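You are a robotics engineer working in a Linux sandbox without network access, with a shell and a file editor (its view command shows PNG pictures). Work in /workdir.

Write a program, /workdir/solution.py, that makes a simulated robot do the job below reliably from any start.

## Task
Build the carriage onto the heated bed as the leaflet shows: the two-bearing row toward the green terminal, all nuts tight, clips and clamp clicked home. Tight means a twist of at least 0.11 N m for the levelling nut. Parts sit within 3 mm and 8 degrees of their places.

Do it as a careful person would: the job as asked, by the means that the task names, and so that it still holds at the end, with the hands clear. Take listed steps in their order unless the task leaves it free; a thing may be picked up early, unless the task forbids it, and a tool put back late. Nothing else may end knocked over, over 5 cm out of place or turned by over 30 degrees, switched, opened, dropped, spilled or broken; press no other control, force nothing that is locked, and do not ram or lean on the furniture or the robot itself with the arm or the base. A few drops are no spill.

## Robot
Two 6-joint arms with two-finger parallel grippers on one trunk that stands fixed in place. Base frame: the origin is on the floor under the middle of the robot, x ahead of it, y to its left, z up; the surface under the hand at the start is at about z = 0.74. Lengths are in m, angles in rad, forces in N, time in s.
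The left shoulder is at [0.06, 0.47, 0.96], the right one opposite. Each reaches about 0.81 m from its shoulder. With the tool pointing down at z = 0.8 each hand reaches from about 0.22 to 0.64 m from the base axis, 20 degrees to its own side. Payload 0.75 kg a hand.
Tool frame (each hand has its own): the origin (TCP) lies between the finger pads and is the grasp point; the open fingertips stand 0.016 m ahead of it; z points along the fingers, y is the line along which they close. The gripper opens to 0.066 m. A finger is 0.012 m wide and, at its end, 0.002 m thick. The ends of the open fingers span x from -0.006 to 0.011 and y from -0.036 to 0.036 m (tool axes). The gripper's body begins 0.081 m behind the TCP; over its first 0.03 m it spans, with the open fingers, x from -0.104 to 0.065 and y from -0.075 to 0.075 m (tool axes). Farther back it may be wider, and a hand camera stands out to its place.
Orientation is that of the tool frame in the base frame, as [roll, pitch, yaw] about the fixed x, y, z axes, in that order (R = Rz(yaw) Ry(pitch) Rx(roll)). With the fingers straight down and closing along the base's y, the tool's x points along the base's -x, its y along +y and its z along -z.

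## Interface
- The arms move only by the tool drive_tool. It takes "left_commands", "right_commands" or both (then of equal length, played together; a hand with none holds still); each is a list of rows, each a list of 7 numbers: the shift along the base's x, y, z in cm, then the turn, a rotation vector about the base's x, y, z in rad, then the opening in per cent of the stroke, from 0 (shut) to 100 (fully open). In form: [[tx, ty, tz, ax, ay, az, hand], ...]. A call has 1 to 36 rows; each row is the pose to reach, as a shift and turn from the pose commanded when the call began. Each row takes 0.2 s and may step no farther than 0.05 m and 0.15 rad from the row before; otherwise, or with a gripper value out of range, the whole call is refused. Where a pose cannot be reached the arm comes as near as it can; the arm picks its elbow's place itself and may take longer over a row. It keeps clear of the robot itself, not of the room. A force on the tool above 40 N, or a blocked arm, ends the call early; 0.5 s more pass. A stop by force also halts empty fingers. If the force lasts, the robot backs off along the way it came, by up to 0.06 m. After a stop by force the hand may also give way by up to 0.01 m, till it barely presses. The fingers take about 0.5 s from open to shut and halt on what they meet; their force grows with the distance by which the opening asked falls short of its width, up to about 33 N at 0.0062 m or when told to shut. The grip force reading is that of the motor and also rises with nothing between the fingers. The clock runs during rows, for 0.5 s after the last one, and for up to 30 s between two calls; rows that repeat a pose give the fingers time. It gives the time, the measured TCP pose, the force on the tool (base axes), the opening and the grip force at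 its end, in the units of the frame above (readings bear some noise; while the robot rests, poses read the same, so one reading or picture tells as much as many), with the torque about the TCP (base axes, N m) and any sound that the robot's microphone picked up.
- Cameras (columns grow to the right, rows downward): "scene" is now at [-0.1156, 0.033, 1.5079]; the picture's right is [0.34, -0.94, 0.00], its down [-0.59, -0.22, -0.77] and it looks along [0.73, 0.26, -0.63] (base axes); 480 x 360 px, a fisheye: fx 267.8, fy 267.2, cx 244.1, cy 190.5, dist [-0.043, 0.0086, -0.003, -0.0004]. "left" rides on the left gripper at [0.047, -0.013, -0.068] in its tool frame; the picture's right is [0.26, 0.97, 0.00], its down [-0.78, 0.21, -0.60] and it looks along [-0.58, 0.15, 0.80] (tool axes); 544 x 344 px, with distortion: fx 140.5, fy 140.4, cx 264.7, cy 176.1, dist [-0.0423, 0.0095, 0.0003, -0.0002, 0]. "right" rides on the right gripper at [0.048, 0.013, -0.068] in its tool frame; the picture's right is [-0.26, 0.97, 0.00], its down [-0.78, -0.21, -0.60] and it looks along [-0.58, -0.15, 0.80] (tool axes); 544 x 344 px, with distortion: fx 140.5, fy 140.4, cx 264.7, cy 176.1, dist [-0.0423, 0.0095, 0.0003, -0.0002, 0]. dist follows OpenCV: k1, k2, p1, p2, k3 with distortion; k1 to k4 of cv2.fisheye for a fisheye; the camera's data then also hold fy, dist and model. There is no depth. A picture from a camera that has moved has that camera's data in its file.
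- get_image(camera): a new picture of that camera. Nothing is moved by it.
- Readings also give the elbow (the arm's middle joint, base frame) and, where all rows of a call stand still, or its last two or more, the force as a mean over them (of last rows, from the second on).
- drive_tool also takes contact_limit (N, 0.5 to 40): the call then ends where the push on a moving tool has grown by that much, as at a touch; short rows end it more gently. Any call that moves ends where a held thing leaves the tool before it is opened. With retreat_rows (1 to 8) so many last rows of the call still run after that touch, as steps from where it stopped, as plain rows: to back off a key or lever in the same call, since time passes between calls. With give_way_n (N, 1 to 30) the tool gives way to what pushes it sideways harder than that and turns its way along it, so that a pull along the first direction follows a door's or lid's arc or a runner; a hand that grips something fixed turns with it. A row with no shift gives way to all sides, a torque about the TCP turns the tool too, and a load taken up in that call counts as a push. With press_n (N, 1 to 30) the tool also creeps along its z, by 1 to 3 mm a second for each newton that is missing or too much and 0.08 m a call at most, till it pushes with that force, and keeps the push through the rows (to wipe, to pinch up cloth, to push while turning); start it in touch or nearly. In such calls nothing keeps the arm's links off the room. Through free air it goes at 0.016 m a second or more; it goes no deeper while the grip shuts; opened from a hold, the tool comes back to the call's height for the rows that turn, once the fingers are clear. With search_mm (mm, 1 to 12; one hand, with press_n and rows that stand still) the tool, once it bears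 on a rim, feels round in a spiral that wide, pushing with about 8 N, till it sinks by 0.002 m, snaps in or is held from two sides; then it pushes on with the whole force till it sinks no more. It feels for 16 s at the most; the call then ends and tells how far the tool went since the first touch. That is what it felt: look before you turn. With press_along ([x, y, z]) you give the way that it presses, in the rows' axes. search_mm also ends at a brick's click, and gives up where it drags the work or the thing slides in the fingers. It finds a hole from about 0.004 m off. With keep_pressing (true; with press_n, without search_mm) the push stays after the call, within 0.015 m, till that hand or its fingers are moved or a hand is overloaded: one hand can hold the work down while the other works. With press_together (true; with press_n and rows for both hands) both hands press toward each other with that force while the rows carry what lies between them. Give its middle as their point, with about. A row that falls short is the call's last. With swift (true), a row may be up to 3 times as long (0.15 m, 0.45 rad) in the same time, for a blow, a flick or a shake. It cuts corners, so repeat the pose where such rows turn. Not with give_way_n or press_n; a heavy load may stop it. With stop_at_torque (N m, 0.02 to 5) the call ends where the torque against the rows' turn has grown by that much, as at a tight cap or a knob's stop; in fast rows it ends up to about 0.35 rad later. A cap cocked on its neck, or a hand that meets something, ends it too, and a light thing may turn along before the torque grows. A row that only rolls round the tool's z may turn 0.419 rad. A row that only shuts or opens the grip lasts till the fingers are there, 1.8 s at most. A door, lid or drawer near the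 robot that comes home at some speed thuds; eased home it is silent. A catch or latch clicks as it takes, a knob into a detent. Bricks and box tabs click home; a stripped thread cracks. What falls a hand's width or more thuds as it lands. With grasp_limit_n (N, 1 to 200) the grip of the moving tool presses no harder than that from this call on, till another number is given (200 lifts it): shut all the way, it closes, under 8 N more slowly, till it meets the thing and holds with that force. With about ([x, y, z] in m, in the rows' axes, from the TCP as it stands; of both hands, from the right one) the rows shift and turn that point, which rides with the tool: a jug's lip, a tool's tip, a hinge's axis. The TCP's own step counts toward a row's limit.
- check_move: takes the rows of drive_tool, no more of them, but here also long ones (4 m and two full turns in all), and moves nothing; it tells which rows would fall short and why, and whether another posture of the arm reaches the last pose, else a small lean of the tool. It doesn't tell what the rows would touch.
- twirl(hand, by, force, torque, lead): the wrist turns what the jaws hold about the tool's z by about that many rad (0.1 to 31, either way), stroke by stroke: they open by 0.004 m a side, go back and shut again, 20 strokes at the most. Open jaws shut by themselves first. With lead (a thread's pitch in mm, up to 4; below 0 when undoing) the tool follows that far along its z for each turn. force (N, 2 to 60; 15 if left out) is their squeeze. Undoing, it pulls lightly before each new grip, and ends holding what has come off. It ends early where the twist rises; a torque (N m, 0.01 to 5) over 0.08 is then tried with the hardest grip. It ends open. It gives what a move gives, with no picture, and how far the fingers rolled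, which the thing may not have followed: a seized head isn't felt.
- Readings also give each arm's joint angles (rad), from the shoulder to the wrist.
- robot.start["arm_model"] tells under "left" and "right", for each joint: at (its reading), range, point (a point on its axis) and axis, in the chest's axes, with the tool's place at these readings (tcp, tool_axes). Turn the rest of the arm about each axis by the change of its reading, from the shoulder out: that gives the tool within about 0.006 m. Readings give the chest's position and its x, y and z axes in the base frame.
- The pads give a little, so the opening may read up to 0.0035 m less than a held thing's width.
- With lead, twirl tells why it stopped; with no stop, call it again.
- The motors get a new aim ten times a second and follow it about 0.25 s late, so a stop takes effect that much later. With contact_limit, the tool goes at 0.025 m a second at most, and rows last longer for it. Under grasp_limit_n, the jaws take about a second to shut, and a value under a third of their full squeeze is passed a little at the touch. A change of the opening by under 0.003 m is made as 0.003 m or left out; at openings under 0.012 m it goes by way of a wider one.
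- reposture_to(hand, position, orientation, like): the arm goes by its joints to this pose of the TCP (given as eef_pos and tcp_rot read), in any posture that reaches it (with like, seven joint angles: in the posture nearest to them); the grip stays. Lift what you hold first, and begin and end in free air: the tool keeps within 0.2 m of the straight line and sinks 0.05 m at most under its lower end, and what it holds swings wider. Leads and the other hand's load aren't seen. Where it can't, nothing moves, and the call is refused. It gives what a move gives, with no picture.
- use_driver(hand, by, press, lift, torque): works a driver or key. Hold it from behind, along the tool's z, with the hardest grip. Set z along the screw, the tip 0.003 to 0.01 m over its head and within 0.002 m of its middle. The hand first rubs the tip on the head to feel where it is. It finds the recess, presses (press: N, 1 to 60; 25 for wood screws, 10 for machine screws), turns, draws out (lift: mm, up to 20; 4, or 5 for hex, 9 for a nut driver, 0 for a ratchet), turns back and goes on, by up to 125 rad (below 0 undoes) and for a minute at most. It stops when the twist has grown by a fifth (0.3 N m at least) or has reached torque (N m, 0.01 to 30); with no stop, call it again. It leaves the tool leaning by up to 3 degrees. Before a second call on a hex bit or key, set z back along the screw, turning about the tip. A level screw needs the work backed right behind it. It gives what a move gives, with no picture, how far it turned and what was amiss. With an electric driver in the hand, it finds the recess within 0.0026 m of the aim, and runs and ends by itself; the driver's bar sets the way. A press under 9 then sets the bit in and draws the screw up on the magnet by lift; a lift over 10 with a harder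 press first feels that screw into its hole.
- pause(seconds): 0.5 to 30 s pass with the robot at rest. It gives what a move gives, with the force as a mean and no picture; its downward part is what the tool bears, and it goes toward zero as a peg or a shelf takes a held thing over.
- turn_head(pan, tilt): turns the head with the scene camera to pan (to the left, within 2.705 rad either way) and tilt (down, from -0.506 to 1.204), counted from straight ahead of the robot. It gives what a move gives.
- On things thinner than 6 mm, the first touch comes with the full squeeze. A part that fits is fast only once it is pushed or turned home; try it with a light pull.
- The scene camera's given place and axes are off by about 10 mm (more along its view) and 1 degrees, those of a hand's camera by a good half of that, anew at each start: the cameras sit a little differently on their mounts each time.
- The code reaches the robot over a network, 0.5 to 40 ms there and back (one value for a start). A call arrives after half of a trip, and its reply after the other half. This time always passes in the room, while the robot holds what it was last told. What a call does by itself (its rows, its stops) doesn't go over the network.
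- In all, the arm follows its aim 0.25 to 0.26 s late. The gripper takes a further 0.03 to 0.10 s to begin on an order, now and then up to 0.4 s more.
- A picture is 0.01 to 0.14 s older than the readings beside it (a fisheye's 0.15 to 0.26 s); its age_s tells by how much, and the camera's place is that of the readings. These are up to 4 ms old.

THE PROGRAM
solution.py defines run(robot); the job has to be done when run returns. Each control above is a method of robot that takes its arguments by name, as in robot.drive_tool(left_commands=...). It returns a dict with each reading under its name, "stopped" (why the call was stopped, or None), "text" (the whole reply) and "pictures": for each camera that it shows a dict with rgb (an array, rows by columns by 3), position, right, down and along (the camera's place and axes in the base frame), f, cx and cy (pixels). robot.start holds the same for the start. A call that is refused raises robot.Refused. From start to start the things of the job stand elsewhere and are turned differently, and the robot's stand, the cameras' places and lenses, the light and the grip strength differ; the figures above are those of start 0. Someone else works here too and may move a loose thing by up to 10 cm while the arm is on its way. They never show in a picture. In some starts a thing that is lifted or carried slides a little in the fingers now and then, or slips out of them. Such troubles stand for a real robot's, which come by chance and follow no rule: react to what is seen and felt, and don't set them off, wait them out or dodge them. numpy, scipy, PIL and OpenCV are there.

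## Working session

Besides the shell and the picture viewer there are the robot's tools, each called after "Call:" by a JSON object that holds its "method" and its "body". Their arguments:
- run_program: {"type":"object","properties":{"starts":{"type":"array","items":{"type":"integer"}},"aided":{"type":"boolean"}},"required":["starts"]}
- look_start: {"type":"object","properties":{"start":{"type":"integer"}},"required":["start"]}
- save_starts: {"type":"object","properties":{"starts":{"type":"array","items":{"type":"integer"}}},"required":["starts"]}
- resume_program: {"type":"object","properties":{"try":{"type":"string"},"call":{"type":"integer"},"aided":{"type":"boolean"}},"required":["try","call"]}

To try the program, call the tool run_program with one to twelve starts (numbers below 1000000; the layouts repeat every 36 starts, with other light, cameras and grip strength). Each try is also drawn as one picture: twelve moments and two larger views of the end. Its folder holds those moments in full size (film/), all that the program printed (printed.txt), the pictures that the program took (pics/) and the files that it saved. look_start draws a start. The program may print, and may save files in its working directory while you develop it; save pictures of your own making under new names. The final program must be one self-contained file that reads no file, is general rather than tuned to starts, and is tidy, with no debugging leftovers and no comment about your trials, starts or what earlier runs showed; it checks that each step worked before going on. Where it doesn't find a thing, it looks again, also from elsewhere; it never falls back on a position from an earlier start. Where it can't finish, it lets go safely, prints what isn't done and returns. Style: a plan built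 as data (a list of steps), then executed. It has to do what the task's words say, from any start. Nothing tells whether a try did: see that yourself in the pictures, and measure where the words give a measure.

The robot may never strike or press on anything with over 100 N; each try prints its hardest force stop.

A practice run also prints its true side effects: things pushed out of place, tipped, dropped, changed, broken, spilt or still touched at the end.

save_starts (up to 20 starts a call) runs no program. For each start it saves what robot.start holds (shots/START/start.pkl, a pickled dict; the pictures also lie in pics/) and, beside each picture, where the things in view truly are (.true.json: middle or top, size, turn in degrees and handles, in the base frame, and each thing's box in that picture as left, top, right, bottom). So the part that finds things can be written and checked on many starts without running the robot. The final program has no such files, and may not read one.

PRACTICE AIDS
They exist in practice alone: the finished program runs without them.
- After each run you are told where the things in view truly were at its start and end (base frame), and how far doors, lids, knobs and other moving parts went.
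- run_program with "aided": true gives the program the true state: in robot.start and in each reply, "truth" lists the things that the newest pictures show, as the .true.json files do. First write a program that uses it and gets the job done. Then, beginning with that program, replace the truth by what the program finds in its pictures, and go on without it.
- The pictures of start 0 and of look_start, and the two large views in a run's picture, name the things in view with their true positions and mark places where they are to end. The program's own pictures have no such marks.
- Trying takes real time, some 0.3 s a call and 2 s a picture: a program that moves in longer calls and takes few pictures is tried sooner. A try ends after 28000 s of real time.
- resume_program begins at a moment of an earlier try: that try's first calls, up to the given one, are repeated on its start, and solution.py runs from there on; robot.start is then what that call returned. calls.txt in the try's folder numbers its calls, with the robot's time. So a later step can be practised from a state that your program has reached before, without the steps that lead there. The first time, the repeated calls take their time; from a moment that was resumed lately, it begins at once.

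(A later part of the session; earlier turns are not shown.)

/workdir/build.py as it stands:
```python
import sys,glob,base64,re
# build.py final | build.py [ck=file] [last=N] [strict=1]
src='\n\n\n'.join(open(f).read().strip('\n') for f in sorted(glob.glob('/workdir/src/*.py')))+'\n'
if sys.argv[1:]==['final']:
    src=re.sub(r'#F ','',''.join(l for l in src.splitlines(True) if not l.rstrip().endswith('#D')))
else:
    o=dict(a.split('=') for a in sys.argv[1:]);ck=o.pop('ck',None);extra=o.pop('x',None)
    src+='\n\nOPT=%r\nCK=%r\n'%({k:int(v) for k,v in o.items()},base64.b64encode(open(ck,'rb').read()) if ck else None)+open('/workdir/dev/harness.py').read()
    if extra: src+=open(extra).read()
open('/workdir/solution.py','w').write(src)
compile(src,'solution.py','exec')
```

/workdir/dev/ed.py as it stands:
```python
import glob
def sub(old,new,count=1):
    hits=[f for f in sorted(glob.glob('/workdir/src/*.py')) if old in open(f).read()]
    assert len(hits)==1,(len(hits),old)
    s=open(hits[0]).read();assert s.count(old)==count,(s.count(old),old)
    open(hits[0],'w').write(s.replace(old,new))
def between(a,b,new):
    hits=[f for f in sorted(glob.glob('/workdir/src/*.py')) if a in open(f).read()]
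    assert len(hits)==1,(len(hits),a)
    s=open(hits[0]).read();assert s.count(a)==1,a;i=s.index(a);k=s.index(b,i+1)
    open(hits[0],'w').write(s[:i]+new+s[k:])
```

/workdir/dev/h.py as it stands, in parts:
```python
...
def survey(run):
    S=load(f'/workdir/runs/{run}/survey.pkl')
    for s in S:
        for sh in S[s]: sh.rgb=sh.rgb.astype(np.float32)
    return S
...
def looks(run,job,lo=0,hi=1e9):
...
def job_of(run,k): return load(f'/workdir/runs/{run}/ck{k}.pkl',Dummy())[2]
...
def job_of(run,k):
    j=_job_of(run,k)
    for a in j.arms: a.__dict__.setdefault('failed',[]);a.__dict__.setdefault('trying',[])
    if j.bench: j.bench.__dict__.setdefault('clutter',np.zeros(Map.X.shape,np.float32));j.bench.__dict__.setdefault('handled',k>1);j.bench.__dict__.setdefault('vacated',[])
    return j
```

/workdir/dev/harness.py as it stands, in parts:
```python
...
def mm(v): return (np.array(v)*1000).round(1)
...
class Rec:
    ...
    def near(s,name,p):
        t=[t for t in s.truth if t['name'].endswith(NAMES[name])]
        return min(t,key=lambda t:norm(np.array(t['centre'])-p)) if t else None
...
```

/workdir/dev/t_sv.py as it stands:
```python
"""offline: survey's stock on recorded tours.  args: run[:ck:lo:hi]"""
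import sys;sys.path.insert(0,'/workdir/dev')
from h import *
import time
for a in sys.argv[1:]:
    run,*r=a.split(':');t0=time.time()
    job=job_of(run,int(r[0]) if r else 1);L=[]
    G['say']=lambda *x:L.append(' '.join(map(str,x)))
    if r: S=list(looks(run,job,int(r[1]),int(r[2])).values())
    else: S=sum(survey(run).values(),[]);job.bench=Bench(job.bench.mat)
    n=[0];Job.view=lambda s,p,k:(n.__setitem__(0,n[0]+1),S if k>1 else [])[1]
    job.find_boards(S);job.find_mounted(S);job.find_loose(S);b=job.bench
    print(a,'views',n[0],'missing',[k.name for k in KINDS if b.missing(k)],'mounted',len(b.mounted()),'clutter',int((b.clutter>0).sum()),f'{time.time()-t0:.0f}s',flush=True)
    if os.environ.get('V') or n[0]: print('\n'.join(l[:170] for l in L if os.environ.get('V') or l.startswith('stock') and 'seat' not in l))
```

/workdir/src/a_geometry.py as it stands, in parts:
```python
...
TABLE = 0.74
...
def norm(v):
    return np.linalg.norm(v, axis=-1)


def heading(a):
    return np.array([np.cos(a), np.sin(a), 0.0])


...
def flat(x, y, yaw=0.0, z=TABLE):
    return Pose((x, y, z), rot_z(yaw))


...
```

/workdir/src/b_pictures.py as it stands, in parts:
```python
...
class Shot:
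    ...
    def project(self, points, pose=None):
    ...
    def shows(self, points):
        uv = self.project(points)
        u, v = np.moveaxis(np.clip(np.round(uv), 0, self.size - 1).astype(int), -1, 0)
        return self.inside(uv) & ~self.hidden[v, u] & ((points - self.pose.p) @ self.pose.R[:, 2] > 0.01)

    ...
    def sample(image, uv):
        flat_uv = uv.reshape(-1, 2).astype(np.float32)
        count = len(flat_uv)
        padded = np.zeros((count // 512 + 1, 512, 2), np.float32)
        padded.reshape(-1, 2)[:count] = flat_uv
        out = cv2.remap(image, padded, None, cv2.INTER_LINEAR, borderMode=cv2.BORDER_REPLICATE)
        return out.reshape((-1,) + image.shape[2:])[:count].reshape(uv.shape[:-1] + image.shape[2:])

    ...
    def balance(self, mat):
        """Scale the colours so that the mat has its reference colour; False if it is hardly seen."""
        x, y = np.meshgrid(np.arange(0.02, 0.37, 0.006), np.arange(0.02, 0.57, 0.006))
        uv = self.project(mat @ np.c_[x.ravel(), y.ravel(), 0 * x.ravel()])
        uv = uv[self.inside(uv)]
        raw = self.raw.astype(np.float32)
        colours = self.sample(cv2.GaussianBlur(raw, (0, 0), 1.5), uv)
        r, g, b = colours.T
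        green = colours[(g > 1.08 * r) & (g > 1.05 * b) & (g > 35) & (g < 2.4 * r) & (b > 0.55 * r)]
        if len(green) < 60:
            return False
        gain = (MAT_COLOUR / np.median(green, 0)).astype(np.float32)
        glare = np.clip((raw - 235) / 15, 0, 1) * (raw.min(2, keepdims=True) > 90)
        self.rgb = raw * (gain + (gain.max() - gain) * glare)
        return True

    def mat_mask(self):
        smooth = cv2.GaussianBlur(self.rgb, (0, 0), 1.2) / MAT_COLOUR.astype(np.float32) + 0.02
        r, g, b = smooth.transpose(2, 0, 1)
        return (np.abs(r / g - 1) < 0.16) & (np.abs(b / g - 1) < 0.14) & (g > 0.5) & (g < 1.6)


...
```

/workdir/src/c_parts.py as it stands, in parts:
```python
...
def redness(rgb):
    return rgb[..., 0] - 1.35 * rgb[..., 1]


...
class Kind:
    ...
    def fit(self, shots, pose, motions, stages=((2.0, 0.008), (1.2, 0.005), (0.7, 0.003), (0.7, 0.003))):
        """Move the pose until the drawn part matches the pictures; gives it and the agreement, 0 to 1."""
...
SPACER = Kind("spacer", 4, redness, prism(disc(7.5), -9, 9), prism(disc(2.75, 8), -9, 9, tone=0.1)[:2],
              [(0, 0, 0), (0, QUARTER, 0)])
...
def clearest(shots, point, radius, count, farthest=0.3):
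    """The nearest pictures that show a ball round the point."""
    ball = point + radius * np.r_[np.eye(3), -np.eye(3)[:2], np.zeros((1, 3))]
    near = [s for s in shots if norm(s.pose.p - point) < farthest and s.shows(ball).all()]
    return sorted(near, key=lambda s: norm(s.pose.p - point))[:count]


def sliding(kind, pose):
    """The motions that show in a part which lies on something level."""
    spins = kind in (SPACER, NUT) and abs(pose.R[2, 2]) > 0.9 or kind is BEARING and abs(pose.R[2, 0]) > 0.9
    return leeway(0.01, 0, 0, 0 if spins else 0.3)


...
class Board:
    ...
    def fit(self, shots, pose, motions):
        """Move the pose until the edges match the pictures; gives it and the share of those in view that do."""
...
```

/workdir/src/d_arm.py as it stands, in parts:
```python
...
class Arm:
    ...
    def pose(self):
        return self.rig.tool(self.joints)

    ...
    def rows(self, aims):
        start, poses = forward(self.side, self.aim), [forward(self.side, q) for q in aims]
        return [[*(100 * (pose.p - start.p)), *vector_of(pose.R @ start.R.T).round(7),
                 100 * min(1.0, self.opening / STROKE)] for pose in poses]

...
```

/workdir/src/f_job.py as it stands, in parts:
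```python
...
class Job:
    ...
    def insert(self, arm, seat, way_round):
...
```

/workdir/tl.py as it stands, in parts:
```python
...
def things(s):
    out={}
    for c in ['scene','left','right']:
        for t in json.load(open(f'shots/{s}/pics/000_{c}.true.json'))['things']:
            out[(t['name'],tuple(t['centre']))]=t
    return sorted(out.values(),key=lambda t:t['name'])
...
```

```bash
cd /workdir; cut -c1-210 runs/053_start133/say.txt | grep -v "^board rack\|stock rack\|stock nut\|stock clip\|stock clamp" | head -130
```

```text
== 0 look over the table call 0 t 0 real 0
mat [ 0.2957 -0.2501  0.74  ] -0.0010940200338403901 0.9887706855791962
board plate [0.93] 0.93 [551.8 223.2 757.2] T[-1  1  5]
board bed [0.84] 0.84 [522.3  -8.3 743. ] T[-1  0 17]
stock close nut 0.99 [ 706.9 -224.7  748.5] T[ 0  1 -1]
stock close nut 0.99 [ 404.3 -274.5  748.5] T[ 0  0 -1]
stock spacer 4 [(0.85, 425.5, 212.0, 'T[-63 -12   0]'), (0.79, 328.6, 137.3, 'T[-2  1  0]'), (0.72, 364.0, 200.1, 'T[-1  0  0]'), (0.7, 706.7, -234.8, 'T[-380  373    0]'), (0.64, 378.0, 275.9, 'T[-1  1  0]'), 
stock close spacer 0.84 [425.7 213.1 747.5] T[-1 -1  1]
stock close spacer 0.85 [329.1 138.  747.5] T[-2  0  1]
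   joint route right [0.2233 0.9715 0.7508 0.0142 1.4227 0.2656] [ 0.4077  0.9777  0.8151 -0.0268  0.7446  2.5666]
stock spacer 4 [(0.89, 425.1, 212.2, ''), (0.82, 420.1, -382.2, '')]
stock close spacer 0.81 [425.9 213.5 747.5] T[-1 -2  1]
stock close spacer 0.0 [ 420.1 -382.2  749. ] T[-57 582   0]
stock close spacer 0.46 [644.4 450.5 747.5] 
stock close spacer 0.47 [620.7 449.7 747.5] 
stock close spacer 0.0 [639. 466. 749.] 
stock close spacer 0.0 [619.3 461.7 749. ] 
stock close spacer 0.47 [673.5 454.2 747.5] 
stock close spacer 0.49 [626.2 449.9 747.5] 
stock close spacer 0.0 [683.6 464.5 749. ] 
stock close spacer 0.65 [648.7 448.1 747.5] 
== 1 draw the bed within reach call 128 t 223 real 362
haul [380.  10. 743.] -96.0 [-0.25, -0.25]
[128] take clip left [369.5  -5.1 747. ] 1.0 leans -0.0 -0.0
  [131] hover 0.98 [-0.1  0.2  0. ] T[0 0 0]t90
  [132] down l miss [ 0.2 -2.2  1. ] 0.5 F [-2.4  3.9  3. ] w 0.0389
  [133] down l miss [ 0.7  0.8 -0.3] 0.2 F [-1.1  2.3  2.8] w 0.0389
  [138] set down l miss [ 1.1  1.9 -0.8] 0.3 F [ 0.3 -1.8  2.5] w 0.0223
[140] take clip left [368.7 122.9 747. ] 0.99 leans -0.0 -0.0
  [143] hover 0.98 [-0.1 -0.2  0. ] T[-1  0  0]t90
  [144] down l miss [-0.5  1.  -2.7] 0.3 F [ 0.3 -0.7  2.8] w 0.0385
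  [145] down l miss [ 1.2 -0.8 -0.4] 0.3 F [ 0.4 -0.9  2.3] w 0.0385
  [150] set down l miss [ 0.1  0.7 -2.1] 0.2 F [-0.9  1.2  6.9] w 0.0223
[154] take clamp right [325.5 -57.1 746. ] 1.05 leans 0.0 0.0
  [157] hover 0.99 [ 0.5 -0.3  0. ] T[-1  0  0]t90
  [158] down r miss [-0.9  0.3 -0.5] 0.3 F [0.  0.1 2.5] w 0.045
  [163] set down r miss [-2.   0.3 -0.3] 0.2 F [2.7 0.5 3.1] w 0.0295
  [173] base bed 1.2 [31  8] 0.84 [0.4 0.5 0. ] 0.23 T[-2  0 17]
  [175] down r miss [-0.8  0.3 -0.4] 0.2 F [1.6 0.5 2.1] w 0.0205
  [177] base bed 0 [16 13] 0.77 [-0.4 -0.9  0. ] -0.11 T[-1  1 17]
  [179] down l miss [-0.2 -0.5 -0.1] 0.4 F [-0.2 -0.6  3.2] w 0.0205
  [182] hauled r miss [ 0.7 -0.5  2.8] 0.2 F [ 5.6  7.  -5.9] w 0.0032
  [182] hauled l miss [-3.5 -2.2  2.4] 0.4 F [ 5.4 -5.7 -5.8] w 0.0032
  [183] hauled r miss [2.  1.  0.8] 0.6 F [ 3.7  7.  -5.4] w 0.0032
  [183] hauled l miss [-0.2 -1.   0.7] 0.2 F [ 5.9 -6.7 -5.4] w 0.0032
board bed [0.72] 0.72 [377.4   8.4 743. ] T[ 0  1 17]
== 2 put on spacer 1 call 193 t 352 real 506
TROUBLE [193] put on spacer 1: no spacer is in sight
board plate [0.95] 0.95 [552.  223.2 757.2] T[-1  1  5]
board bed [0.68] 0.68 [377.3   8.7 743. ] T[ 0  0 17]
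stock close nut 1.0 [ 707.  -224.6  748.5] T[ 0  1 -1]
stock close nut 0.99 [ 404.3 -274.5  748.5] T[ 0  0 -1]
stock spacer 4 [(0.92, 425.0, 212.2, 'T[-62 -12   1]'), (0.82, 364.5, 200.2, 'T[-1  0  1]'), (0.74, 377.5, 276.0, 'T[-1  1  1]'), (0.74, 328.6, 136.9, 'T[-2  1  0]')]
stock close spacer 0.83 [364.5 200.6 747.5] T[-1 -1  1]
   joint route right [0.2229 0.9665 0.7606 0.0088 1.4173 0.272 ] [ 0.4077  0.9777  0.8151 -0.0268  0.7446  2.5666]
stock spacer 3 []
stock close spacer 0.0 [615.6 467.5 749. ] 
stock close spacer 0.0 [628.4 470.4 749. ] 
stock close spacer 0.48 [619.8 448.7 747.5] 
stock close spacer 0.6 [662.4 450.  747.5] 
stock close spacer 0.0 [614.9 465.6 749. ] 
stock close spacer 0.0 [622.1 464.2 749. ] 
stock close spacer 0.0 [678.6 460.  749. ] 
stock close spacer 0.57 [659.1 450.2 747.5] 
stock close spacer 0.0 [711.  459.6 749. ] 
stock close spacer 0.0 [694.3 460.3 749. ] 
stock close spacer 0.47 [633.7 450.4 747.5] 
TROUBLE [307] put on spacer 1: no way was found to move a spacer
board plate [0.95] 0.95 [552.1 223.3 757.2] T[-1  1  5]
board bed [0.71] 0.71 [377.3   8.7 743. ] T[ 0  0 17]
stock close nut 1.0 [ 707.1 -224.7  748.5] T[ 0  1 -1]
stock close nut 0.99 [ 404.3 -274.6  748.5] T[ 0  1 -1]
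stock spacer 4 [(0.9, 424.8, 212.0, 'T[-62 -12   1]'), (0.84, 364.0, 200.1, 'T[-1  0  1]'), (0.8, 377.6, 275.7, 'T[-1  1  1]'), (0.77, 328.6, 137.1, 'T[-2  1  0]')]
stock close spacer 0.86 [364.3 200.6 747.5] T[-1 -1  1]
stock close spacer 0.86 [378.3 277.8 747.5] T[-1 -1  1]
stock close spacer 0.85 [329.1 138.1 747.5] T[-2  0  1]
   joint route right [0.2215 0.9734 0.747  0.0103 1.4256 0.2724] [ 0.4077  0.9777  0.8151 -0.0268  0.7446  2.5666]
stock spacer 1 [(0.85, 420.6, -382.5, '')]
stock close spacer 0.0 [ 420.6 -382.5  749. ] 
stock close spacer 0.0 [615.5 468.1 749. ] 
stock close spacer 0.0 [626.8 467.5 749. ] 
stock close spacer 0.0 [614.4 466.4 749. ] 
stock close spacer 0.0 [623.4 467.4 749. ] 
stock close spacer 0.0 [681.8 464.5 749. ] 
stock close spacer 0.44 [617.8 448.6 747.5] 
stock close spacer 0.0 [670.8 462.8 749. ] 
stock close spacer 0.43 [638.1 455.5 747.5] 
[425] take spacer left [364.3 200.6 747.5] 0.72 leans 0.85 -0.72
  [429] hover 0.86 [-1.7 -2.7  0. ] T[0 2 1]
  [430] down l miss [-0.6 -0.1 -0.7] 0.4 F [-4.1  1.7  3.6] w 0.0299
  [439] base bed 2.4 [ 8 14] 0.79 [ 0.5 -0.5  0. ] 0.21 T[-1  1 17]
  [440] hold spacer 0.8 [-1.2 -1.   1.1] w 0.014 T[-1  0  2]t90
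  [443] tap [0. 0.] h 33.7 xy [-0.9  1.1] F 1.6 G[-1  1 35] t90 y-50
  [444] low h 33.4 F 8.2 G[ 0  1 35] t91 y-48
  [446] tap [ 0.4 -0.3] h 34.1 xy [0.1 0.3] F 2.3 G[ 0  0 36] t90 y-51
  [447] tap [-0.5 -0.6] h 33.8 xy [-0.8  0.1] F 3.8 G[-1  0 35] t90 y-51
  [448] low h 33.7 F 9.0 G[-1 -1 35] t90 y-49
  [450] tap [-0.5 -1.2] h 33.5 xy [-1.6  0.2] F 3.4 G[-2  0 35] t90 y-50
  [451] low h 33.6 F 8.0 G[-1  0 35] t90 y-48
  [453] tap [-0.4 -1.7] h 33.6 xy [-0.8  0.6] F 4.5 G[-1  0 35] t90 y-49
  [454] low h 33.7 F 7.5 G[-1  1 35] t91 y-48
  [456] tap [-0.4 -1.9] h 33.8 xy [-0.8 -0.4] F 4.9 G[-2  0 35] t90 y-50
  [457] low h 34.1 F 10.8 G[-1  0 35] t90 y-47
  [458] tap [-1.9 -0.5] h 34.0 xy [-1.7  0.6] F 4.4 G[-3  1 35] t90 y-48
  [459] tap [-0.8 -2.3] h 34.1 xy [-0.6 -0.8] F 3.1 G[-2  0 35] t90 y-50
  [466] base bed 2.4 [ 8 14] 0.86 [0.9 0.1 0. ] -0.29 T[-2  1 17]
  [467] hold spacer 0.82 [-0.   0.2  0.5] w 0.0137 T[-2  1  1]t90
  [470] tap [0. 0.] h 34.5 xy [0.4 0.6] F 5.5 G[ 0  1 35] t90 y-47
  [471] tap [-0.5 -0.6] h 34.4 xy [-0.9  0.2] F 4.6 G[-1  0 35] t90 y-49
  [472] tap [ 0.  -1.4] h 34.7 xy [-0.5 -1.2] F 4.4 G[-1 -1 35] t90 y-48
  [473] tap [ 1. -1.] h 34.7 xy [ 0.6 -1.8] F 4.2 G[ 1 -1 36] t90 y-50
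  [474] tap [ 0.8 -0.5] h 34.5 xy [-0.6  0.5] F 5.5 G[-2  1 35] t90 y-48
  [475] tap [ 1.3 -0.6] h 34.7 xy [ 0.1 -0.6] F 6.3 G[-1  0 35] t90 y-49
  [476] tap [ 2.  -0.3] h 34.4 xy [1.2 0.7] F 4.0 G[ 0  1 35] t90 y-51
  [477] tap [ 2.  -0.7] h 34.6 xy [ 1.9 -0.3] F 6.0 G[ 1  0 35] t90 y-50
  [484] base bed 2.4 [ 8 12] 0.83 [-0.1  0.1  0. ] -0.19 T[-1  1 17]
  [485] hold spacer 0.81 [-0.1 -0.2 -0.1] w 0.0137 T[-1  0  1]t90
  [488] tap [0. 0.] h 34.6 xy [-0.3 -0.3] F 2.8 G[-1  0 35] t90 y-52
  [489] tap [0.8 0.7] h 34.6 xy [0.8 1.1] F 4.2 G[ 0  1 35] t90 y-53
  [490] tap [ 1.3 -0.4] h 34.5 xy [1.5 0.5] F 4.8 G[ 0  1 35] t90 y-52
  [491] tap [ 1.2 -1.1] h 34.6 xy [ 0.9 -0.7] F 4.1 G[ 0  0 36] t90 y-53
  [492] tap [-0.5  0.6] h 34.4 xy [-1.4  0.2] F 4.7 G[-2  1 35] t90 y-53
  [493] tap [-0.  1.] h 34.5 xy [-0.2  1.1] F 3.6 G[-1  1 35] t90 y-52
  [494] tap [ 0.2 -0.1] h 34.6 xy [-0.2 -1.5] F 4.3 G[-1 -1 35] t90 y-51
  [495] tap [0.3 0. ] h 34.5 xy [-0.9 -0.4] F 4.0 G[-2  0 35] t90 y-51
TROUBLE [495] put on spacer 1: a spacer did not go onto its seat
  [504] set down l miss [ 0.1  0.6 -1.2] 0.3 F [-6.1  2.7  7.2] w 0.0137
board plate [0.97] 0.97 [551.9 223.3 757.2] T[-1  1  5]
board bed [0.65] 0.65 [378.6   8.6 743. ] T[-1  0 17]
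stock close nut 1.0 [ 707.2 -224.8  748.5] T[ 0  1 -1]
```

View /workdir/runs/053_start133/film.png

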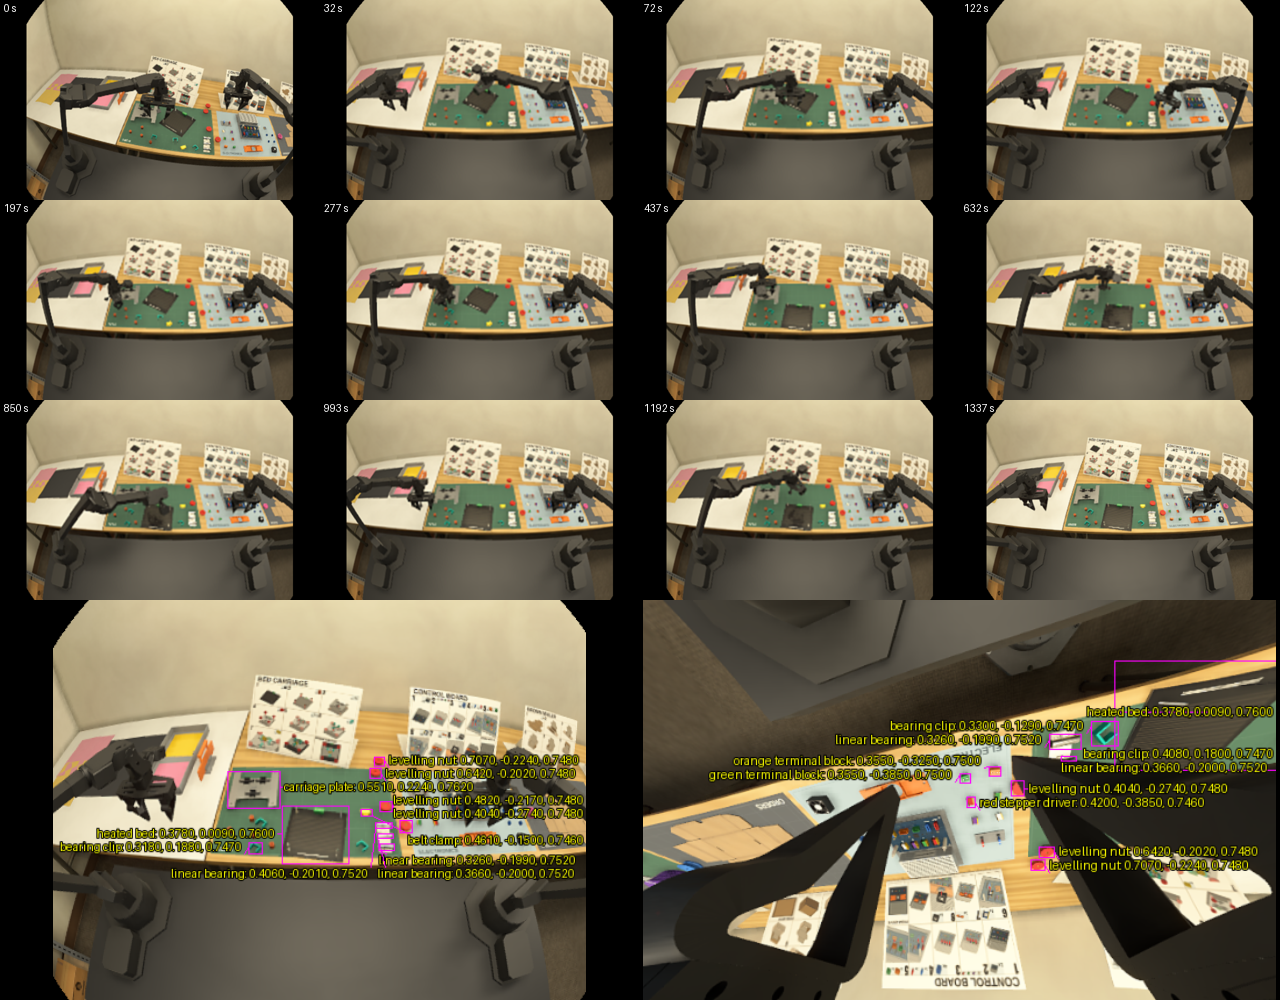

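```bash
cd /workdir && cat > dev/t_sp.py <<'EOF'
import sys;sys.path.insert(0,'/workdir/dev')
from h import *
run=sys.argv[1]
S=sum(survey(run).values(),[])
pts=eval(sys.argv[2]);rows=[]
for x,y in pts:
    P=flat(x,y)@SPACER.rests[0];near=clearest(S,P.p,0.008,4)
    P,f=SPACER.fit(near,P,sliding(SPACER,P));print(mm(P.p),round(f,2),[round(SPACER.fit([s],P,sliding(SPACER,P))[1],2) for s in near])
    ims=[]
    for s in near[:3]:
        u=s.project(P.p).astype(int);c=lambda im:cv2.resize(np.pad(im,((20,20),(20,20),(0,0)))[u[1]:u[1]+40,u[0]:u[0]+40],None,fx=5,fy=5,interpolation=0)
        r=np.clip(redness(s.rgb)*2,0,255).astype(np.uint8)
        ims+=[c(s.raw),c(np.dstack([r]*3))]
    print(near[0].raw[tuple(near[0].project(P.p).astype(int)[::-1])],near[0].rgb[tuple(near[0].project(P.p).astype(int)[::-1])])
    while len(ims)<6: ims.append(0*ims[0])
    rows.append(np.hstack(ims))
cv2.imwrite('/tmp/m.png',np.vstack(rows)[...,::-1])
EOF
python3 dev/t_sp.py 053_start133 "[(0.4255,0.212),(0.3286,0.1373),(0.364,0.2),(0.378,0.2759)]"
```

```text
[425.4 212.  749. ] 0.85 [0.72, 0.87, 0.93, 0.84]
[255 149  86] [137.75   94.625  56.125]
[328.6 137.3 749. ] 0.79 [0.76, 0.6, 0.89, 0.81]
[255 146  78] [159.125  106.375   58.9062]
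[364.  200.1 749. ] 0.72 [0.87, 0.7, 0.79, 0.67]
[37  0  0] [22.75  0.    0.  ]
[378.1 276.  749. ] 0.64 [0.56, 0.69, 0.72, 0.89]
[170  78  34] [91.875  49.5625 22.1875]
```

View /tmp/m.png

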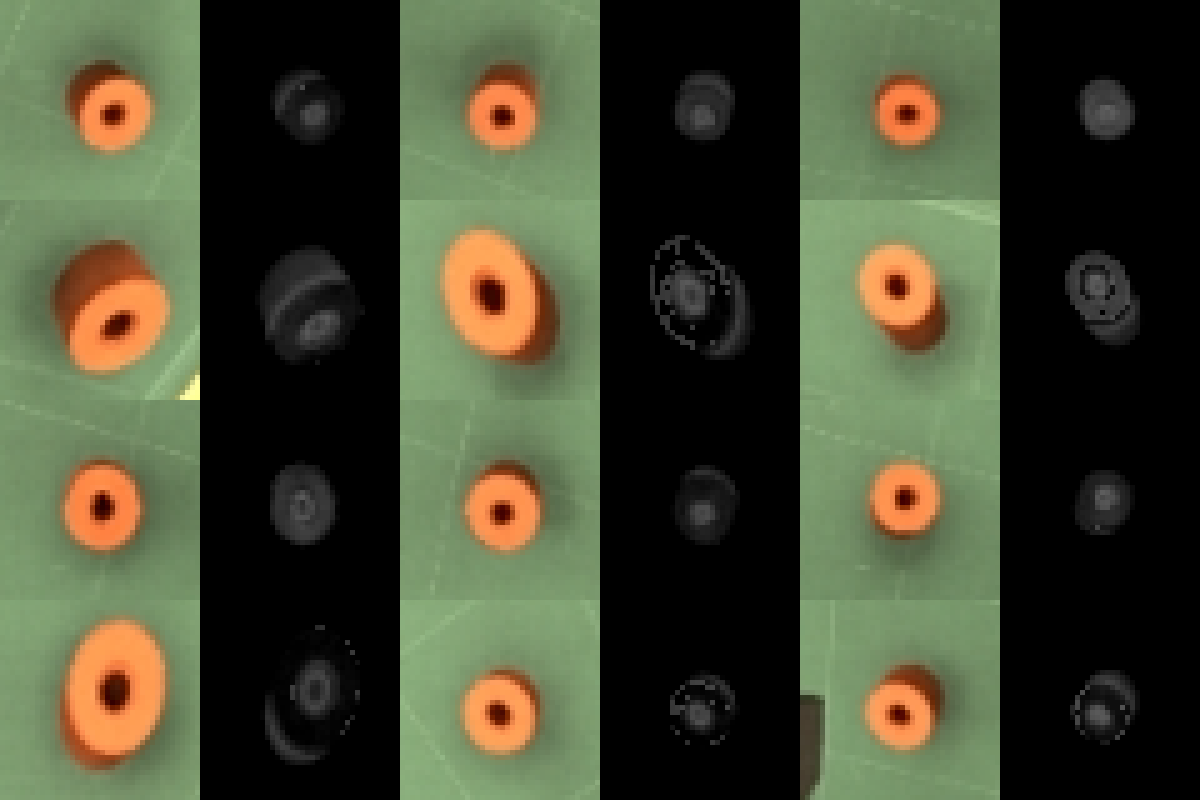

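```bash
cd /workdir && cat > dev/t_clip.py <<'EOF'
import sys;sys.path.insert(0,'/workdir/dev')
from h import *
import glob
for d in sorted(glob.glob('/workdir/runs/04[789]_*')+glob.glob('/workdir/runs/05[03]_*')):
    run=d.split('/')[-1]
    try: job=job_of(run,1);SS=survey(run)
    except Exception as e: continue
    st=int(run.split('start')[1])%36
    T=[t['centre'] for t in tl.things(st) if 'spacer' in t['name']]
    out=[]
    for side,S in SS.items():
        top=[];raw=[];wood=[];wraw=[];g=[]
        for s in S:
            g.append(np.median(s.rgb[s.mat_mask()]/(s.raw[s.mat_mask()]+1e-3),0))
            for c in T:
                pts=np.array([c[0],c[1],TABLE+0.018])+0.005*np.array([heading(a) for a in range(6)])
                if norm(pts[0]-s.pose.p)<0.22 and s.shows(pts).all():
                    top.append(np.median(s.sample(s.rgb,s.project(pts)),0));raw.append(np.median(s.sample(s.raw.astype(np.float32),s.project(pts)),0))
            pts=job.bench.mat@np.c_[np.full(40,-0.012),np.linspace(0.02,0.56,40),np.zeros(40)];pts=pts[s.shows(pts)&(norm(pts-s.pose.p)<0.25)]
            if len(pts): wood+=list(s.sample(s.rgb,s.project(pts)));wraw+=list(s.sample(s.raw.astype(np.float32),s.project(pts)))
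        if side=='left' and top:
            top,raw,wood,wraw,g=map(np.array,(top,raw,wood,wraw,g))
            print(run,'gR',np.percentile(g[:,0],[0,50,100]).round(2),'top',np.median(top,0).round(),'G',np.percentile(top[:,1],[5,95]).round(),'clip',(raw[:,0]>248).mean().round(2),'ratio5',np.percentile(top[:,0]/top[:,1],10).round(2),'wood',np.median(wood,0).round(),'Gclip5',np.percentile(wood[wraw[:,0]>248,1],5).round() if (wraw[:,0]>248).any() else '',flush=True)
EOF
python3 dev/t_clip.py 2>&1 | cut -c1-200
```

```text
047_start28 gR [0.94 1.03 1.23] top [178. 107.  60.] G [ 98. 115.] clip 0.0 ratio5 1.56 wood [196. 171.  98.] Gclip5 
047_start5 gR [0.97 1.1  1.27] top [ 91. 105.  68.] G [ 80. 122.] clip 0.0 ratio5 0.73 wood [215. 188. 107.] Gclip5 
048_start28 gR [0.96 1.05 1.19] top [176. 109.  61.] G [ 94. 116.] clip 0.0 ratio5 1.48 wood [198. 172.  97.] Gclip5 
048_start5 gR [0.95 1.07 1.22] top [100. 101.  66.] G [ 76. 119.] clip 0.0 ratio5 0.78 wood [216. 188. 107.] Gclip5 
049_start29 gR [0.8  1.   1.14] top [173. 103.  58.] G [ 91. 114.] clip 0.0 ratio5 1.49 wood [197. 173. 101.] Gclip5 
049_start31 gR [0.85 0.93 1.06] top [172. 100.  55.] G [ 98. 111.] clip 0.0 ratio5 1.53 wood [200. 179. 104.] Gclip5 
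049_start32 gR [0.84 0.93 1.11] top [178. 107.  61.] G [ 94. 122.] clip 0.0 ratio5 1.64 wood [198. 175. 103.] Gclip5 
049_start33 gR [0.81 0.91 1.05] top [98. 88. 58.] G [ 48. 110.] clip 0.0 ratio5 0.97 wood [205. 181. 105.] Gclip5 
049_start34 gR [0.96 1.03 1.13] top [94. 77. 49.] G [ 46. 111.] clip 0.0 ratio5 0.78 wood [209. 181. 106.] Gclip5 
049_start35 gR [0.78 0.96 1.06] top [101. 107.  66.] G [ 54. 122.] clip 0.0 ratio5 0.72 wood [204. 179. 101.] Gclip5 
049_start40 gR [0.83 0.92 1.04] top [135.  91.  54.] G [ 72. 107.] clip 0.0 ratio5 1.27 wood [213. 193. 114.] Gclip5 210.0
049_start42 gR [0.88 0.95 1.01] top [188. 112.  66.] G [ 95. 121.] clip 0.0 ratio5 1.51 wood [203. 176. 102.] Gclip5 218.0
049_start47 gR [0.71 0.86 0.93] top [ 82. 114.  76.] G [ 93. 122.] clip 0.0 ratio5 0.69 wood [217. 189. 111.] Gclip5 193.0
049_start51 gR [0.64 0.71 0.79] top [157. 105.  57.] G [ 92. 111.] clip 0.0 ratio5 1.33 wood [201. 174. 103.] Gclip5 153.0
049_start56 gR [0.75 0.85 0.99] top [194. 110.  62.] G [104. 116.] clip 0.0 ratio5 1.71 wood [201. 177. 101.] Gclip5 193.0
049_start60 gR [0.82 0.96 1.11] top [161.  99.  52.] G [ 78. 117.] clip 0.0 ratio5 1.33 wood [222. 196. 115.] Gclip5 222.0
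050_start72 gR [0.78 0.87 0.96] top [128.  99.  62.] G [ 63. 114.] clip 0.0 ratio5 1.11 wood [209. 181. 102.] Gclip5 187.0
050_start73 gR [0.65 0.75 0.83] top [116.  94.  59.] G [ 74. 102.] clip 0.0 ratio5 1.12 wood [216. 189. 117.] Gclip5 159.0
050_start74 gR [1.07 1.16 1.26] top [189. 110.  62.] G [ 96. 121.] clip 0.0 ratio5 1.65 wood [218. 188. 110.] Gclip5 
050_start75 gR [0.71 0.78 0.89] top [186. 118.  70.] G [103. 126.] clip 0.2 ratio5 1.46 wood [199. 182. 115.] Gclip5 189.0
050_start77 gR [0.83 1.05 1.12] top [ 94. 100.  67.] G [ 72. 122.] clip 0.0 ratio5 0.73 wood [209. 182. 103.] Gclip5 
050_start79 gR [0.82 0.94 1.1 ] top [167. 101.  59.] G [ 84. 118.] clip 0.0 ratio5 1.43 wood [207. 181. 104.] Gclip5 209.0
050_start80 gR [0.87 0.97 1.15] top [147.  92.  54.] G [ 68. 111.] clip 0.0 ratio5 1.42 wood [200. 172.  97.] Gclip5 
050_start81 gR [0.91 1.01 1.08] top [139.  90.  57.] G [ 70. 106.] clip 0.0 ratio5 1.24 wood [214. 191. 115.] Gclip5 
050_start82 gR [0.83 0.88 1.06] top [121.  90.  55.] G [ 79. 105.] clip 0.0 ratio5 1.09 wood [209. 183. 107.] Gclip5 191.0
050_start84 gR [0.86 1.05 1.25] top [158.  92.  55.] G [ 82. 111.] clip 0.0 ratio5 1.43 wood [208. 185. 108.] Gclip5 
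050_start85 gR [0.69 0.76 0.86] top [120.  91.  53.] G [ 81. 100.] clip 0.0 ratio5 1.18 wood [231. 182. 108.] Gclip5 160.0
050_start95 gR [0.8  0.93 1.04] top [119.  87.  54.] G [ 65. 107.] clip 0.0 ratio5 1.14 wood [194. 173.  99.] Gclip5 
053_start122 gR [1.   1.23 1.39] top [185. 112.  62.] G [ 98. 125.] clip 0.0 ratio5 1.49 wood [225. 193. 108.] Gclip5 
053_start124 gR [0.83 0.93 1.15] top [148.  99.  61.] G [ 78. 114.] clip 0.0 ratio5 1.37 wood [202. 178. 102.] Gclip5 
053_start125 gR [0.79 0.93 1.  ] top [180. 109.  62.] G [ 83. 127.] clip 0.0 ratio5 1.58 wood [212. 184. 106.] Gclip5 202.0
053_start126 gR [0.9  1.03 1.17] top [193. 110.  59.] G [ 97. 119.] clip 0.0 ratio5 1.69 wood [206. 187. 106.] Gclip5 
053_start127 gR [0.87 0.98 1.09] top [114.  76.  45.] G [ 53. 107.] clip 0.0 ratio5 1.24 wood [196. 173.  97.] Gclip5 
053_start129 gR [0.91 1.01 1.18] top [200. 116.  64.] G [111. 123.] clip 0.0 ratio5 1.66 wood [206. 180. 103.] Gclip5 
053_start130 gR [0.87 0.98 1.14] top [167.  98.  55.] G [ 90. 116.] clip 0.0 ratio5 1.59 wood [206. 180. 103.] Gclip5 
053_start133 gR [0.53 0.61 0.64] top [156. 105.  57.] G [ 93. 120.] clip 0.83 ratio5 1.41 wood [192. 182. 105.] Gclip5 157.0
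053_start134 gR [1.17 1.29 1.38] top [149.  86.  49.] G [ 74. 102.] clip 0.0 ratio5 1.61 wood [202. 171.  95.] Gclip5 
053_start135 gR [0.92 1.04 1.17] top [149.  92.  55.] G [ 64. 107.] clip 0.0 ratio5 1.38 wood [203. 177.  99.] Gclip5 
053_start136 gR [0.73 0.84 0.97] top [175. 108.  61.] G [ 97. 117.] clip 0.0 ratio5 1.52 wood [202. 179. 104.] Gclip5 
053_start138 gR [0.77 0.83 0.98] top [105. 102.  71.] G [ 82. 118.] clip 0.0 ratio5 0.92 wood [215. 183. 109.] Gclip5 168.0
```

```bash
cd /workdir && cat > /tmp/e.py <<'EOF'
import sys;sys.path.insert(0,'/workdir/dev')
from ed import *
sub('''        self.rgb = raw * (gain + (gain.max() - gain) * glare)
''','''        self.rgb = raw * (gain + (gain.max() - gain) * glare)
        clipped_orange = np.clip((raw[..., 0] - 240) / 12, 0, 1) * np.clip((195 - raw[..., 1]) / 15, 0, 1)
        self.rgb[..., 0] += clipped_orange * np.maximum(1.7 * self.rgb[..., 1] - self.rgb[..., 0], 0)
''')
EOF
python3 /tmp/e.py && python3 build.py; sed -i 's/^S=sum(survey(run).values(),\[\])/S=sum(survey(run).values(),[]);mat=job_of(run,1).bench.mat;[s.balance(mat) for s in S]/' dev/t_sp.py; sed -i 's/    else: S=sum(survey(run).values(),\[\]);job.bench=Bench(job.bench.mat)/    else: S=sum(survey(run).values(),[]);job.bench=Bench(job.bench.mat);[s.balance(job.bench.mat) for s in S]/' dev/t_sv.py; python3 dev/t_sp.py 053_start133 "[(0.4255,0.212),(0.3286,0.1373),(0.364,0.2),(0.378,0.2759)]"; V=1 python3 dev/t_sv.py 053_start133; cut -c1-210 runs/053_start134/say.txt | grep -v "^board rack\|stock rack\|stock nut\|stock clip\|stock clamp" | sed -n '/put on spacer 4 call/,$p' | head -70
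```

```text
[425.6 212.  749. ] 0.93 [0.95, 0.95, 0.94, 0.94]
[255 149  86] [161.2438  94.8493  56.2229]
[328.4 137.3 749. ] 0.95 [0.95, 0.95, 0.96, 0.96]
[255 146  78] [180.7679 106.3341  58.9211]
[363.9 199.7 749. ] 0.94 [0.95, 0.94, 0.94, 0.94]
[83 19  0] [50.993  13.6103  0.    ]
[378.4 276.6 749. ] 0.96 [0.96, 0.96, 0.95, 0.96]
[82 15  0] [44.4064  9.5486  0.    ]
053_start133 views 2 missing [] mounted 0 clutter 11748 14s
board rack [0.73] 0.73 [ 366.7 -200.5  744.5] 
board plate [0.93] 0.93 [551.8 223.2 757.2] 
board bed [0.84] 0.84 [522.3  -8.3 743. ] 
stock rack 0.95
stock rack 0.9
stock rack 0.86
stock nut 4 [(1.0, 641.9, -202.7, ''), (1.0, 706.8, -224.2, ''), (0.99, 482.1, -217.8, ''), (0.99, 404.3, -274.6, '')]
stock close nut 0.99 [ 706.8 -224.3  748.5] 
stock close nut 0.99 [ 404.4 -274.6  748.5] 
stock spacer 4 [(0.96, 378.4, 276.6, ''), (0.95, 328.4, 137.3, ''), (0.94, 363.9, 199.7, ''), (0.94, 425.7, 212.0, ''), (0.7, 706.6, -234.2, ''), (0.68, 705.4, 317.6, '')
stock clip 3 [(0.99, 330.4, -129.0, ''), (0.98, 369.5, -5.1, ''), (0.98, 368.7, 123.0, '')]
stock clamp 1 [(0.96, 325.5, -57.1, ''), (0.63, 291.5, 50.5, '')]
== 5 put on spacer 4 call 216 t 358 real 537
[216] take spacer left [629.8  48.2 749. ] 1.12 leans 0.72 0.72
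   joint route left [-0.8309  0.7652  1.1537  0.1259  1.0791  2.2493] [-0.6796  1.0192  0.8212  0.2976  0.6202 -0.4862]
  [220] hover 0.98 [-0.1  0.2  0. ] T[4 1 0]
  [221] down l miss [-0.6  0.3 -2.4] 0.1 F [-7.   5.6  4.1] w 0.03
  [222] down l miss [-0.6 -0.1 -0.6] 0.2 F [-6.4  6.4  3.8] w 0.03
  [229] base bed 1.2 [16 27] 0.92 [0.6 0.6 0. ] -0.01 T[ 5  0 17]
  [230] hold spacer 0.42 [ 1.7 -6.8 -0.3] w 0.0138 T[3 8 1]t1
  [233] tap [0. 0.] h 34.4 xy [-0.4 -0.6] F 2.9 G[-2  8 36] t1 y14
  [234] tap [0.5 0.6] h 33.8 xy [0.3 0.3] F 5.1 G[-1  8 36] t1 y14
  [235] low h 31.8 F -0.2 G[-1 10 34] t0 y14
  [237] tap [0.2 1.2] h 28.8 xy [0.2 1.1] F -1.2 G[-1 10 31] t1 y13
  [238] low h 23.8 F -0.7 G[-1 10 26] t1 y14
  [239] low h 13.9 F -0.7 G[-1 10 16] t1 y14
  [240] low h -0.7 F 0.9 G[-1 10  1] t1 y14
  [243] seated spacer 0.46 [0.1 9.1 0. ] G[-1 10  1] t0 y14
TROUBLE [243] put on spacer 4: a spacer does not sit on its seat
board plate [0.92] 0.92 [543.7 184.2 757.2] T[3 1 5]
board bed [0.74] 0.74 [389.2  -1.  743. ] T[ 5  0 17]
stock seat spacer 0 0.69 [-0.   7.4  6.6]
stock seat spacer 1 0.87 [-0.9 -0.8  0.8]
stock seat spacer 2 0.88 [-0.3  0.1  0.1]
stock seat spacer 3 0.86 [-0.1  0.4  0.6]
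stock close nut 0.99 [ 491.8 -291.2  748.5] T[ 5  0 -1]
stock spacer 1 [(0.94, 712.4, 169.7, 'T[-248 -240    5]'), (0.91, 318.8, 79.5, 'T[ 4 -1  0]'), (0.73, 596.3, -219.7, 'T[-132  150    4]'), (0.63, 602.5, -203.9, 'T[-139  134    4]')]
stock close clamp 0.98 [260.3 151.3 746. ] 
[328] take spacer right [318.8  79.5 753. ] 3.05 leans -0.72 -0.72
  [331] hover 0.95 [-0.1 -0.   0. ] T[ 4 -1  0]
  [332] down r miss [ -2.7  -7.2 -16.9] 1.8 F [-4.  -6.2 17.7] w 0.0297
TROUBLE [332] put on spacer 4: the fingers did not get down beside a spacer
board plate [0.92] 0.92 [543.7 184.1 757.2] T[3 1 5]
board bed [0.74] 0.74 [389.3  -1.1 743. ] T[ 5  0 17]
stock seat spacer 0 0.7 [-0.2  7.5  6.4]
stock seat spacer 1 0.87 [-1.  -0.7  0.8]
stock seat spacer 2 0.88 [-0.3  0.1  0.3]
stock seat spacer 3 0.86 [-0.2  0.5  0.8]
stock close nut 0.99 [ 491.8 -291.2  748.5] T[ 5  0 -1]
stock spacer 1 [(0.95, 714.1, 170.7, 'T[-250 -241    5]'), (0.9, 318.8, 79.5, 'T[4 0 0]'), (0.79, 596.6, -219.5, 'T[-133  149    4]'), (0.75, 604.2, -205.0, 'T[-140  135    4]'), (0.67, 606.8, -206.0, 'T[-143  
stock close clamp 0.98 [260.1 151.3 746. ] 
[417] take spacer right [318.8  79.5 753. ] 3.51 leans 0.72 0.72
  [420] hover 0.52 [ 0.8 -1.7  0. ] T[3 1 0]
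TROUBLE [420] put on spacer 4: a spacer is no longer where it was
board plate [0.89] 0.89 [543.6 184.2 757.2] T[3 1 5]
board bed [0.75] 0.75 [389.2  -0.9 743. ] T[ 5  0 17]
stock seat spacer 0 0.72 [-0.2  7.4  6.3]
stock seat spacer 1 0.87 [-0.5 -0.7  1.2]
stock seat spacer 2 0.88 [0.  0.1 0.7]
stock seat spacer 3 0.87 [-0.2  0.5  0.6]
stock close nut 0.99 [ 491.7 -291.2  748.5] T[ 5  0 -1]
stock spacer 1 [(0.94, 713.6, 170.9, 'T[-250 -241    5]'), (0.92, 318.9, 79.5, 'T[ 4 -1  0]'), (0.74, 607.7, -207.0, 'T[-144  137    5]'), (0.66, 606.6, -206.0, 'T[-143  136    5]')]
stock close spacer 0.67 [705.5 171.4 747.5] T[-241 -241    5]
stock close spacer 0.94 [318.   79.5 753. ] T[ 5 -1  0]
stock close clamp 0.99 [260.  151.3 746. ] 
TROUBLE [515] put on spacer 4: no way was found to move a spacer
board plate [0.89] 0.89 [543.9 184.1 757.2] T[3 1 5]
board bed [0.72] 0.72 [389.4  -0.9 743. ] T[ 5  0 17]
stock seat spacer 0 0.69 [-0.3  7.2  6.8]
stock seat spacer 1 0.87 [-0.8 -0.6  1.1]
stock seat spacer 2 0.88 [-0.4  0.1  0.5]
stock seat spacer 3 0.86 [-0.3  0.6  0.6]
stock close nut 0.99 [ 491.9 -291.1  748.5] T[ 5  0 -1]
stock spacer 1 [(0.93, 712.6, 169.6, 'T[-249 -240    4]'), (0.91, 318.8, 79.6, 'T[ 4 -1  0]'), (0.75, 604.9, -205.6, 'T[-141  136    4]'), (0.74, 597.0, -218.8, 'T[-133  149    4]'), (0.66, 607.0, -206.1, 'T[-1
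stock close spacer 0.64 [705.9 172.  747.5] T[-242 -242    5]
stock close spacer 0.94 [318.2  79.2 753. ] T[5 0 0]
stock close clamp 0.99 [260.2 151.2 746. ] 
TROUBLE [609] put on spacer 4: no way was found to move a spacer
END call 613 t 1053 real 1298
```

```bash
cd /workdir && cat > /tmp/v.py <<'EOF'
import sys;sys.path.insert(0,'/workdir/dev')
from h import *
run='053_start134';job=job_of(run,5);L=looks(run,job,215,335);print(list(L)[:8],list(L)[-3:])
ims=[]
for n in (220,230,243,331):
    s=L[n];ims.append(cv2.resize(s.raw[90:290,130:430],None,fx=2,fy=2))
cv2.imwrite('/tmp/m.png',np.vstack([np.hstack(ims[:2]),np.hstack(ims[2:])])[...,::-1])
EOF
python3 /tmp/v.py; grep -h " hold " runs/049_*/say.txt runs/05[03]_*/say.txt | awk '{k=$3; f=$4; if (f<0.8) print}' | cut -c1-120 | sort -k3,3 -k4,4n | head -50; grep -h " hold " runs/049_*/say.txt runs/05[03]_*/say.txt | wc -l
```

```text
[216, 220, 226, 228, 230, 243, 250, 252] [324, 326, 331]
  [258] hold plate 0.38 [-0.7  0.  -0.3] w 0.0044 T[4 3 5]
  [246] hold plate 0.58 [ 0.4  0.2 -0.4] w 0.0046 T[-3  2  6]
  [302] hold plate 0.6 [ 0.2  0.8 -0.8] w 0.0045 T[ 4 -1  6]
  [287] hold plate 0.67 [-0.6 -1.1 -2.6] w 0.0046 T[5 3 5]
  [387] hold plate 0.69 [0.9 0.6 0.7] w 0.0045 T[-4  5  5]
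  [413] hold plate 0.69 [-0.5  0.  -1.3] w 0.0045 T[ 2 -8  6]
  [270] hold plate 0.71 [-0.1  0.6 -1.3] w 0.0046 T[ 3 -4  6]
  [239] hold plate 0.73 [-0.1 -0.1 -0.8] w 0.0046 T[-1  1  6]
  [260] hold plate 0.73 [ 0.  -0.8 -0.4] w 0.0045 T[-1 -1  5]
  [244] hold plate 0.75 [ 0.2 -0.7 -0. ] w 0.0044 T[-3  1  5]
  [356] hold plate 0.75 [ 0.3 -1.3 -1. ] w 0.0045 T[-9 -3  5]
  [242] hold plate 0.76 [-0.  -1.7 -1.2] w 0.0046 T[3 1 6]t1
  [250] hold plate 0.76 [-0.3 -0.9 -0.6] w 0.0045 T[4 0 6]
  [276] hold plate 0.77 [ 0.1  0.5 -1. ] w 0.0044 T[3 1 6]
  [226] hold plate 0.79 [-0.2 -0.1 -2.8] w 0.0046 T[-1 -2  6]
  [246] hold plate 0.79 [-0.3 -0.4 -0.1] w 0.0043 T[-2  6  6]
  [230] hold spacer 0.42 [ 1.7 -6.8 -0.3] w 0.0138 T[3 8 1]t1
459
```

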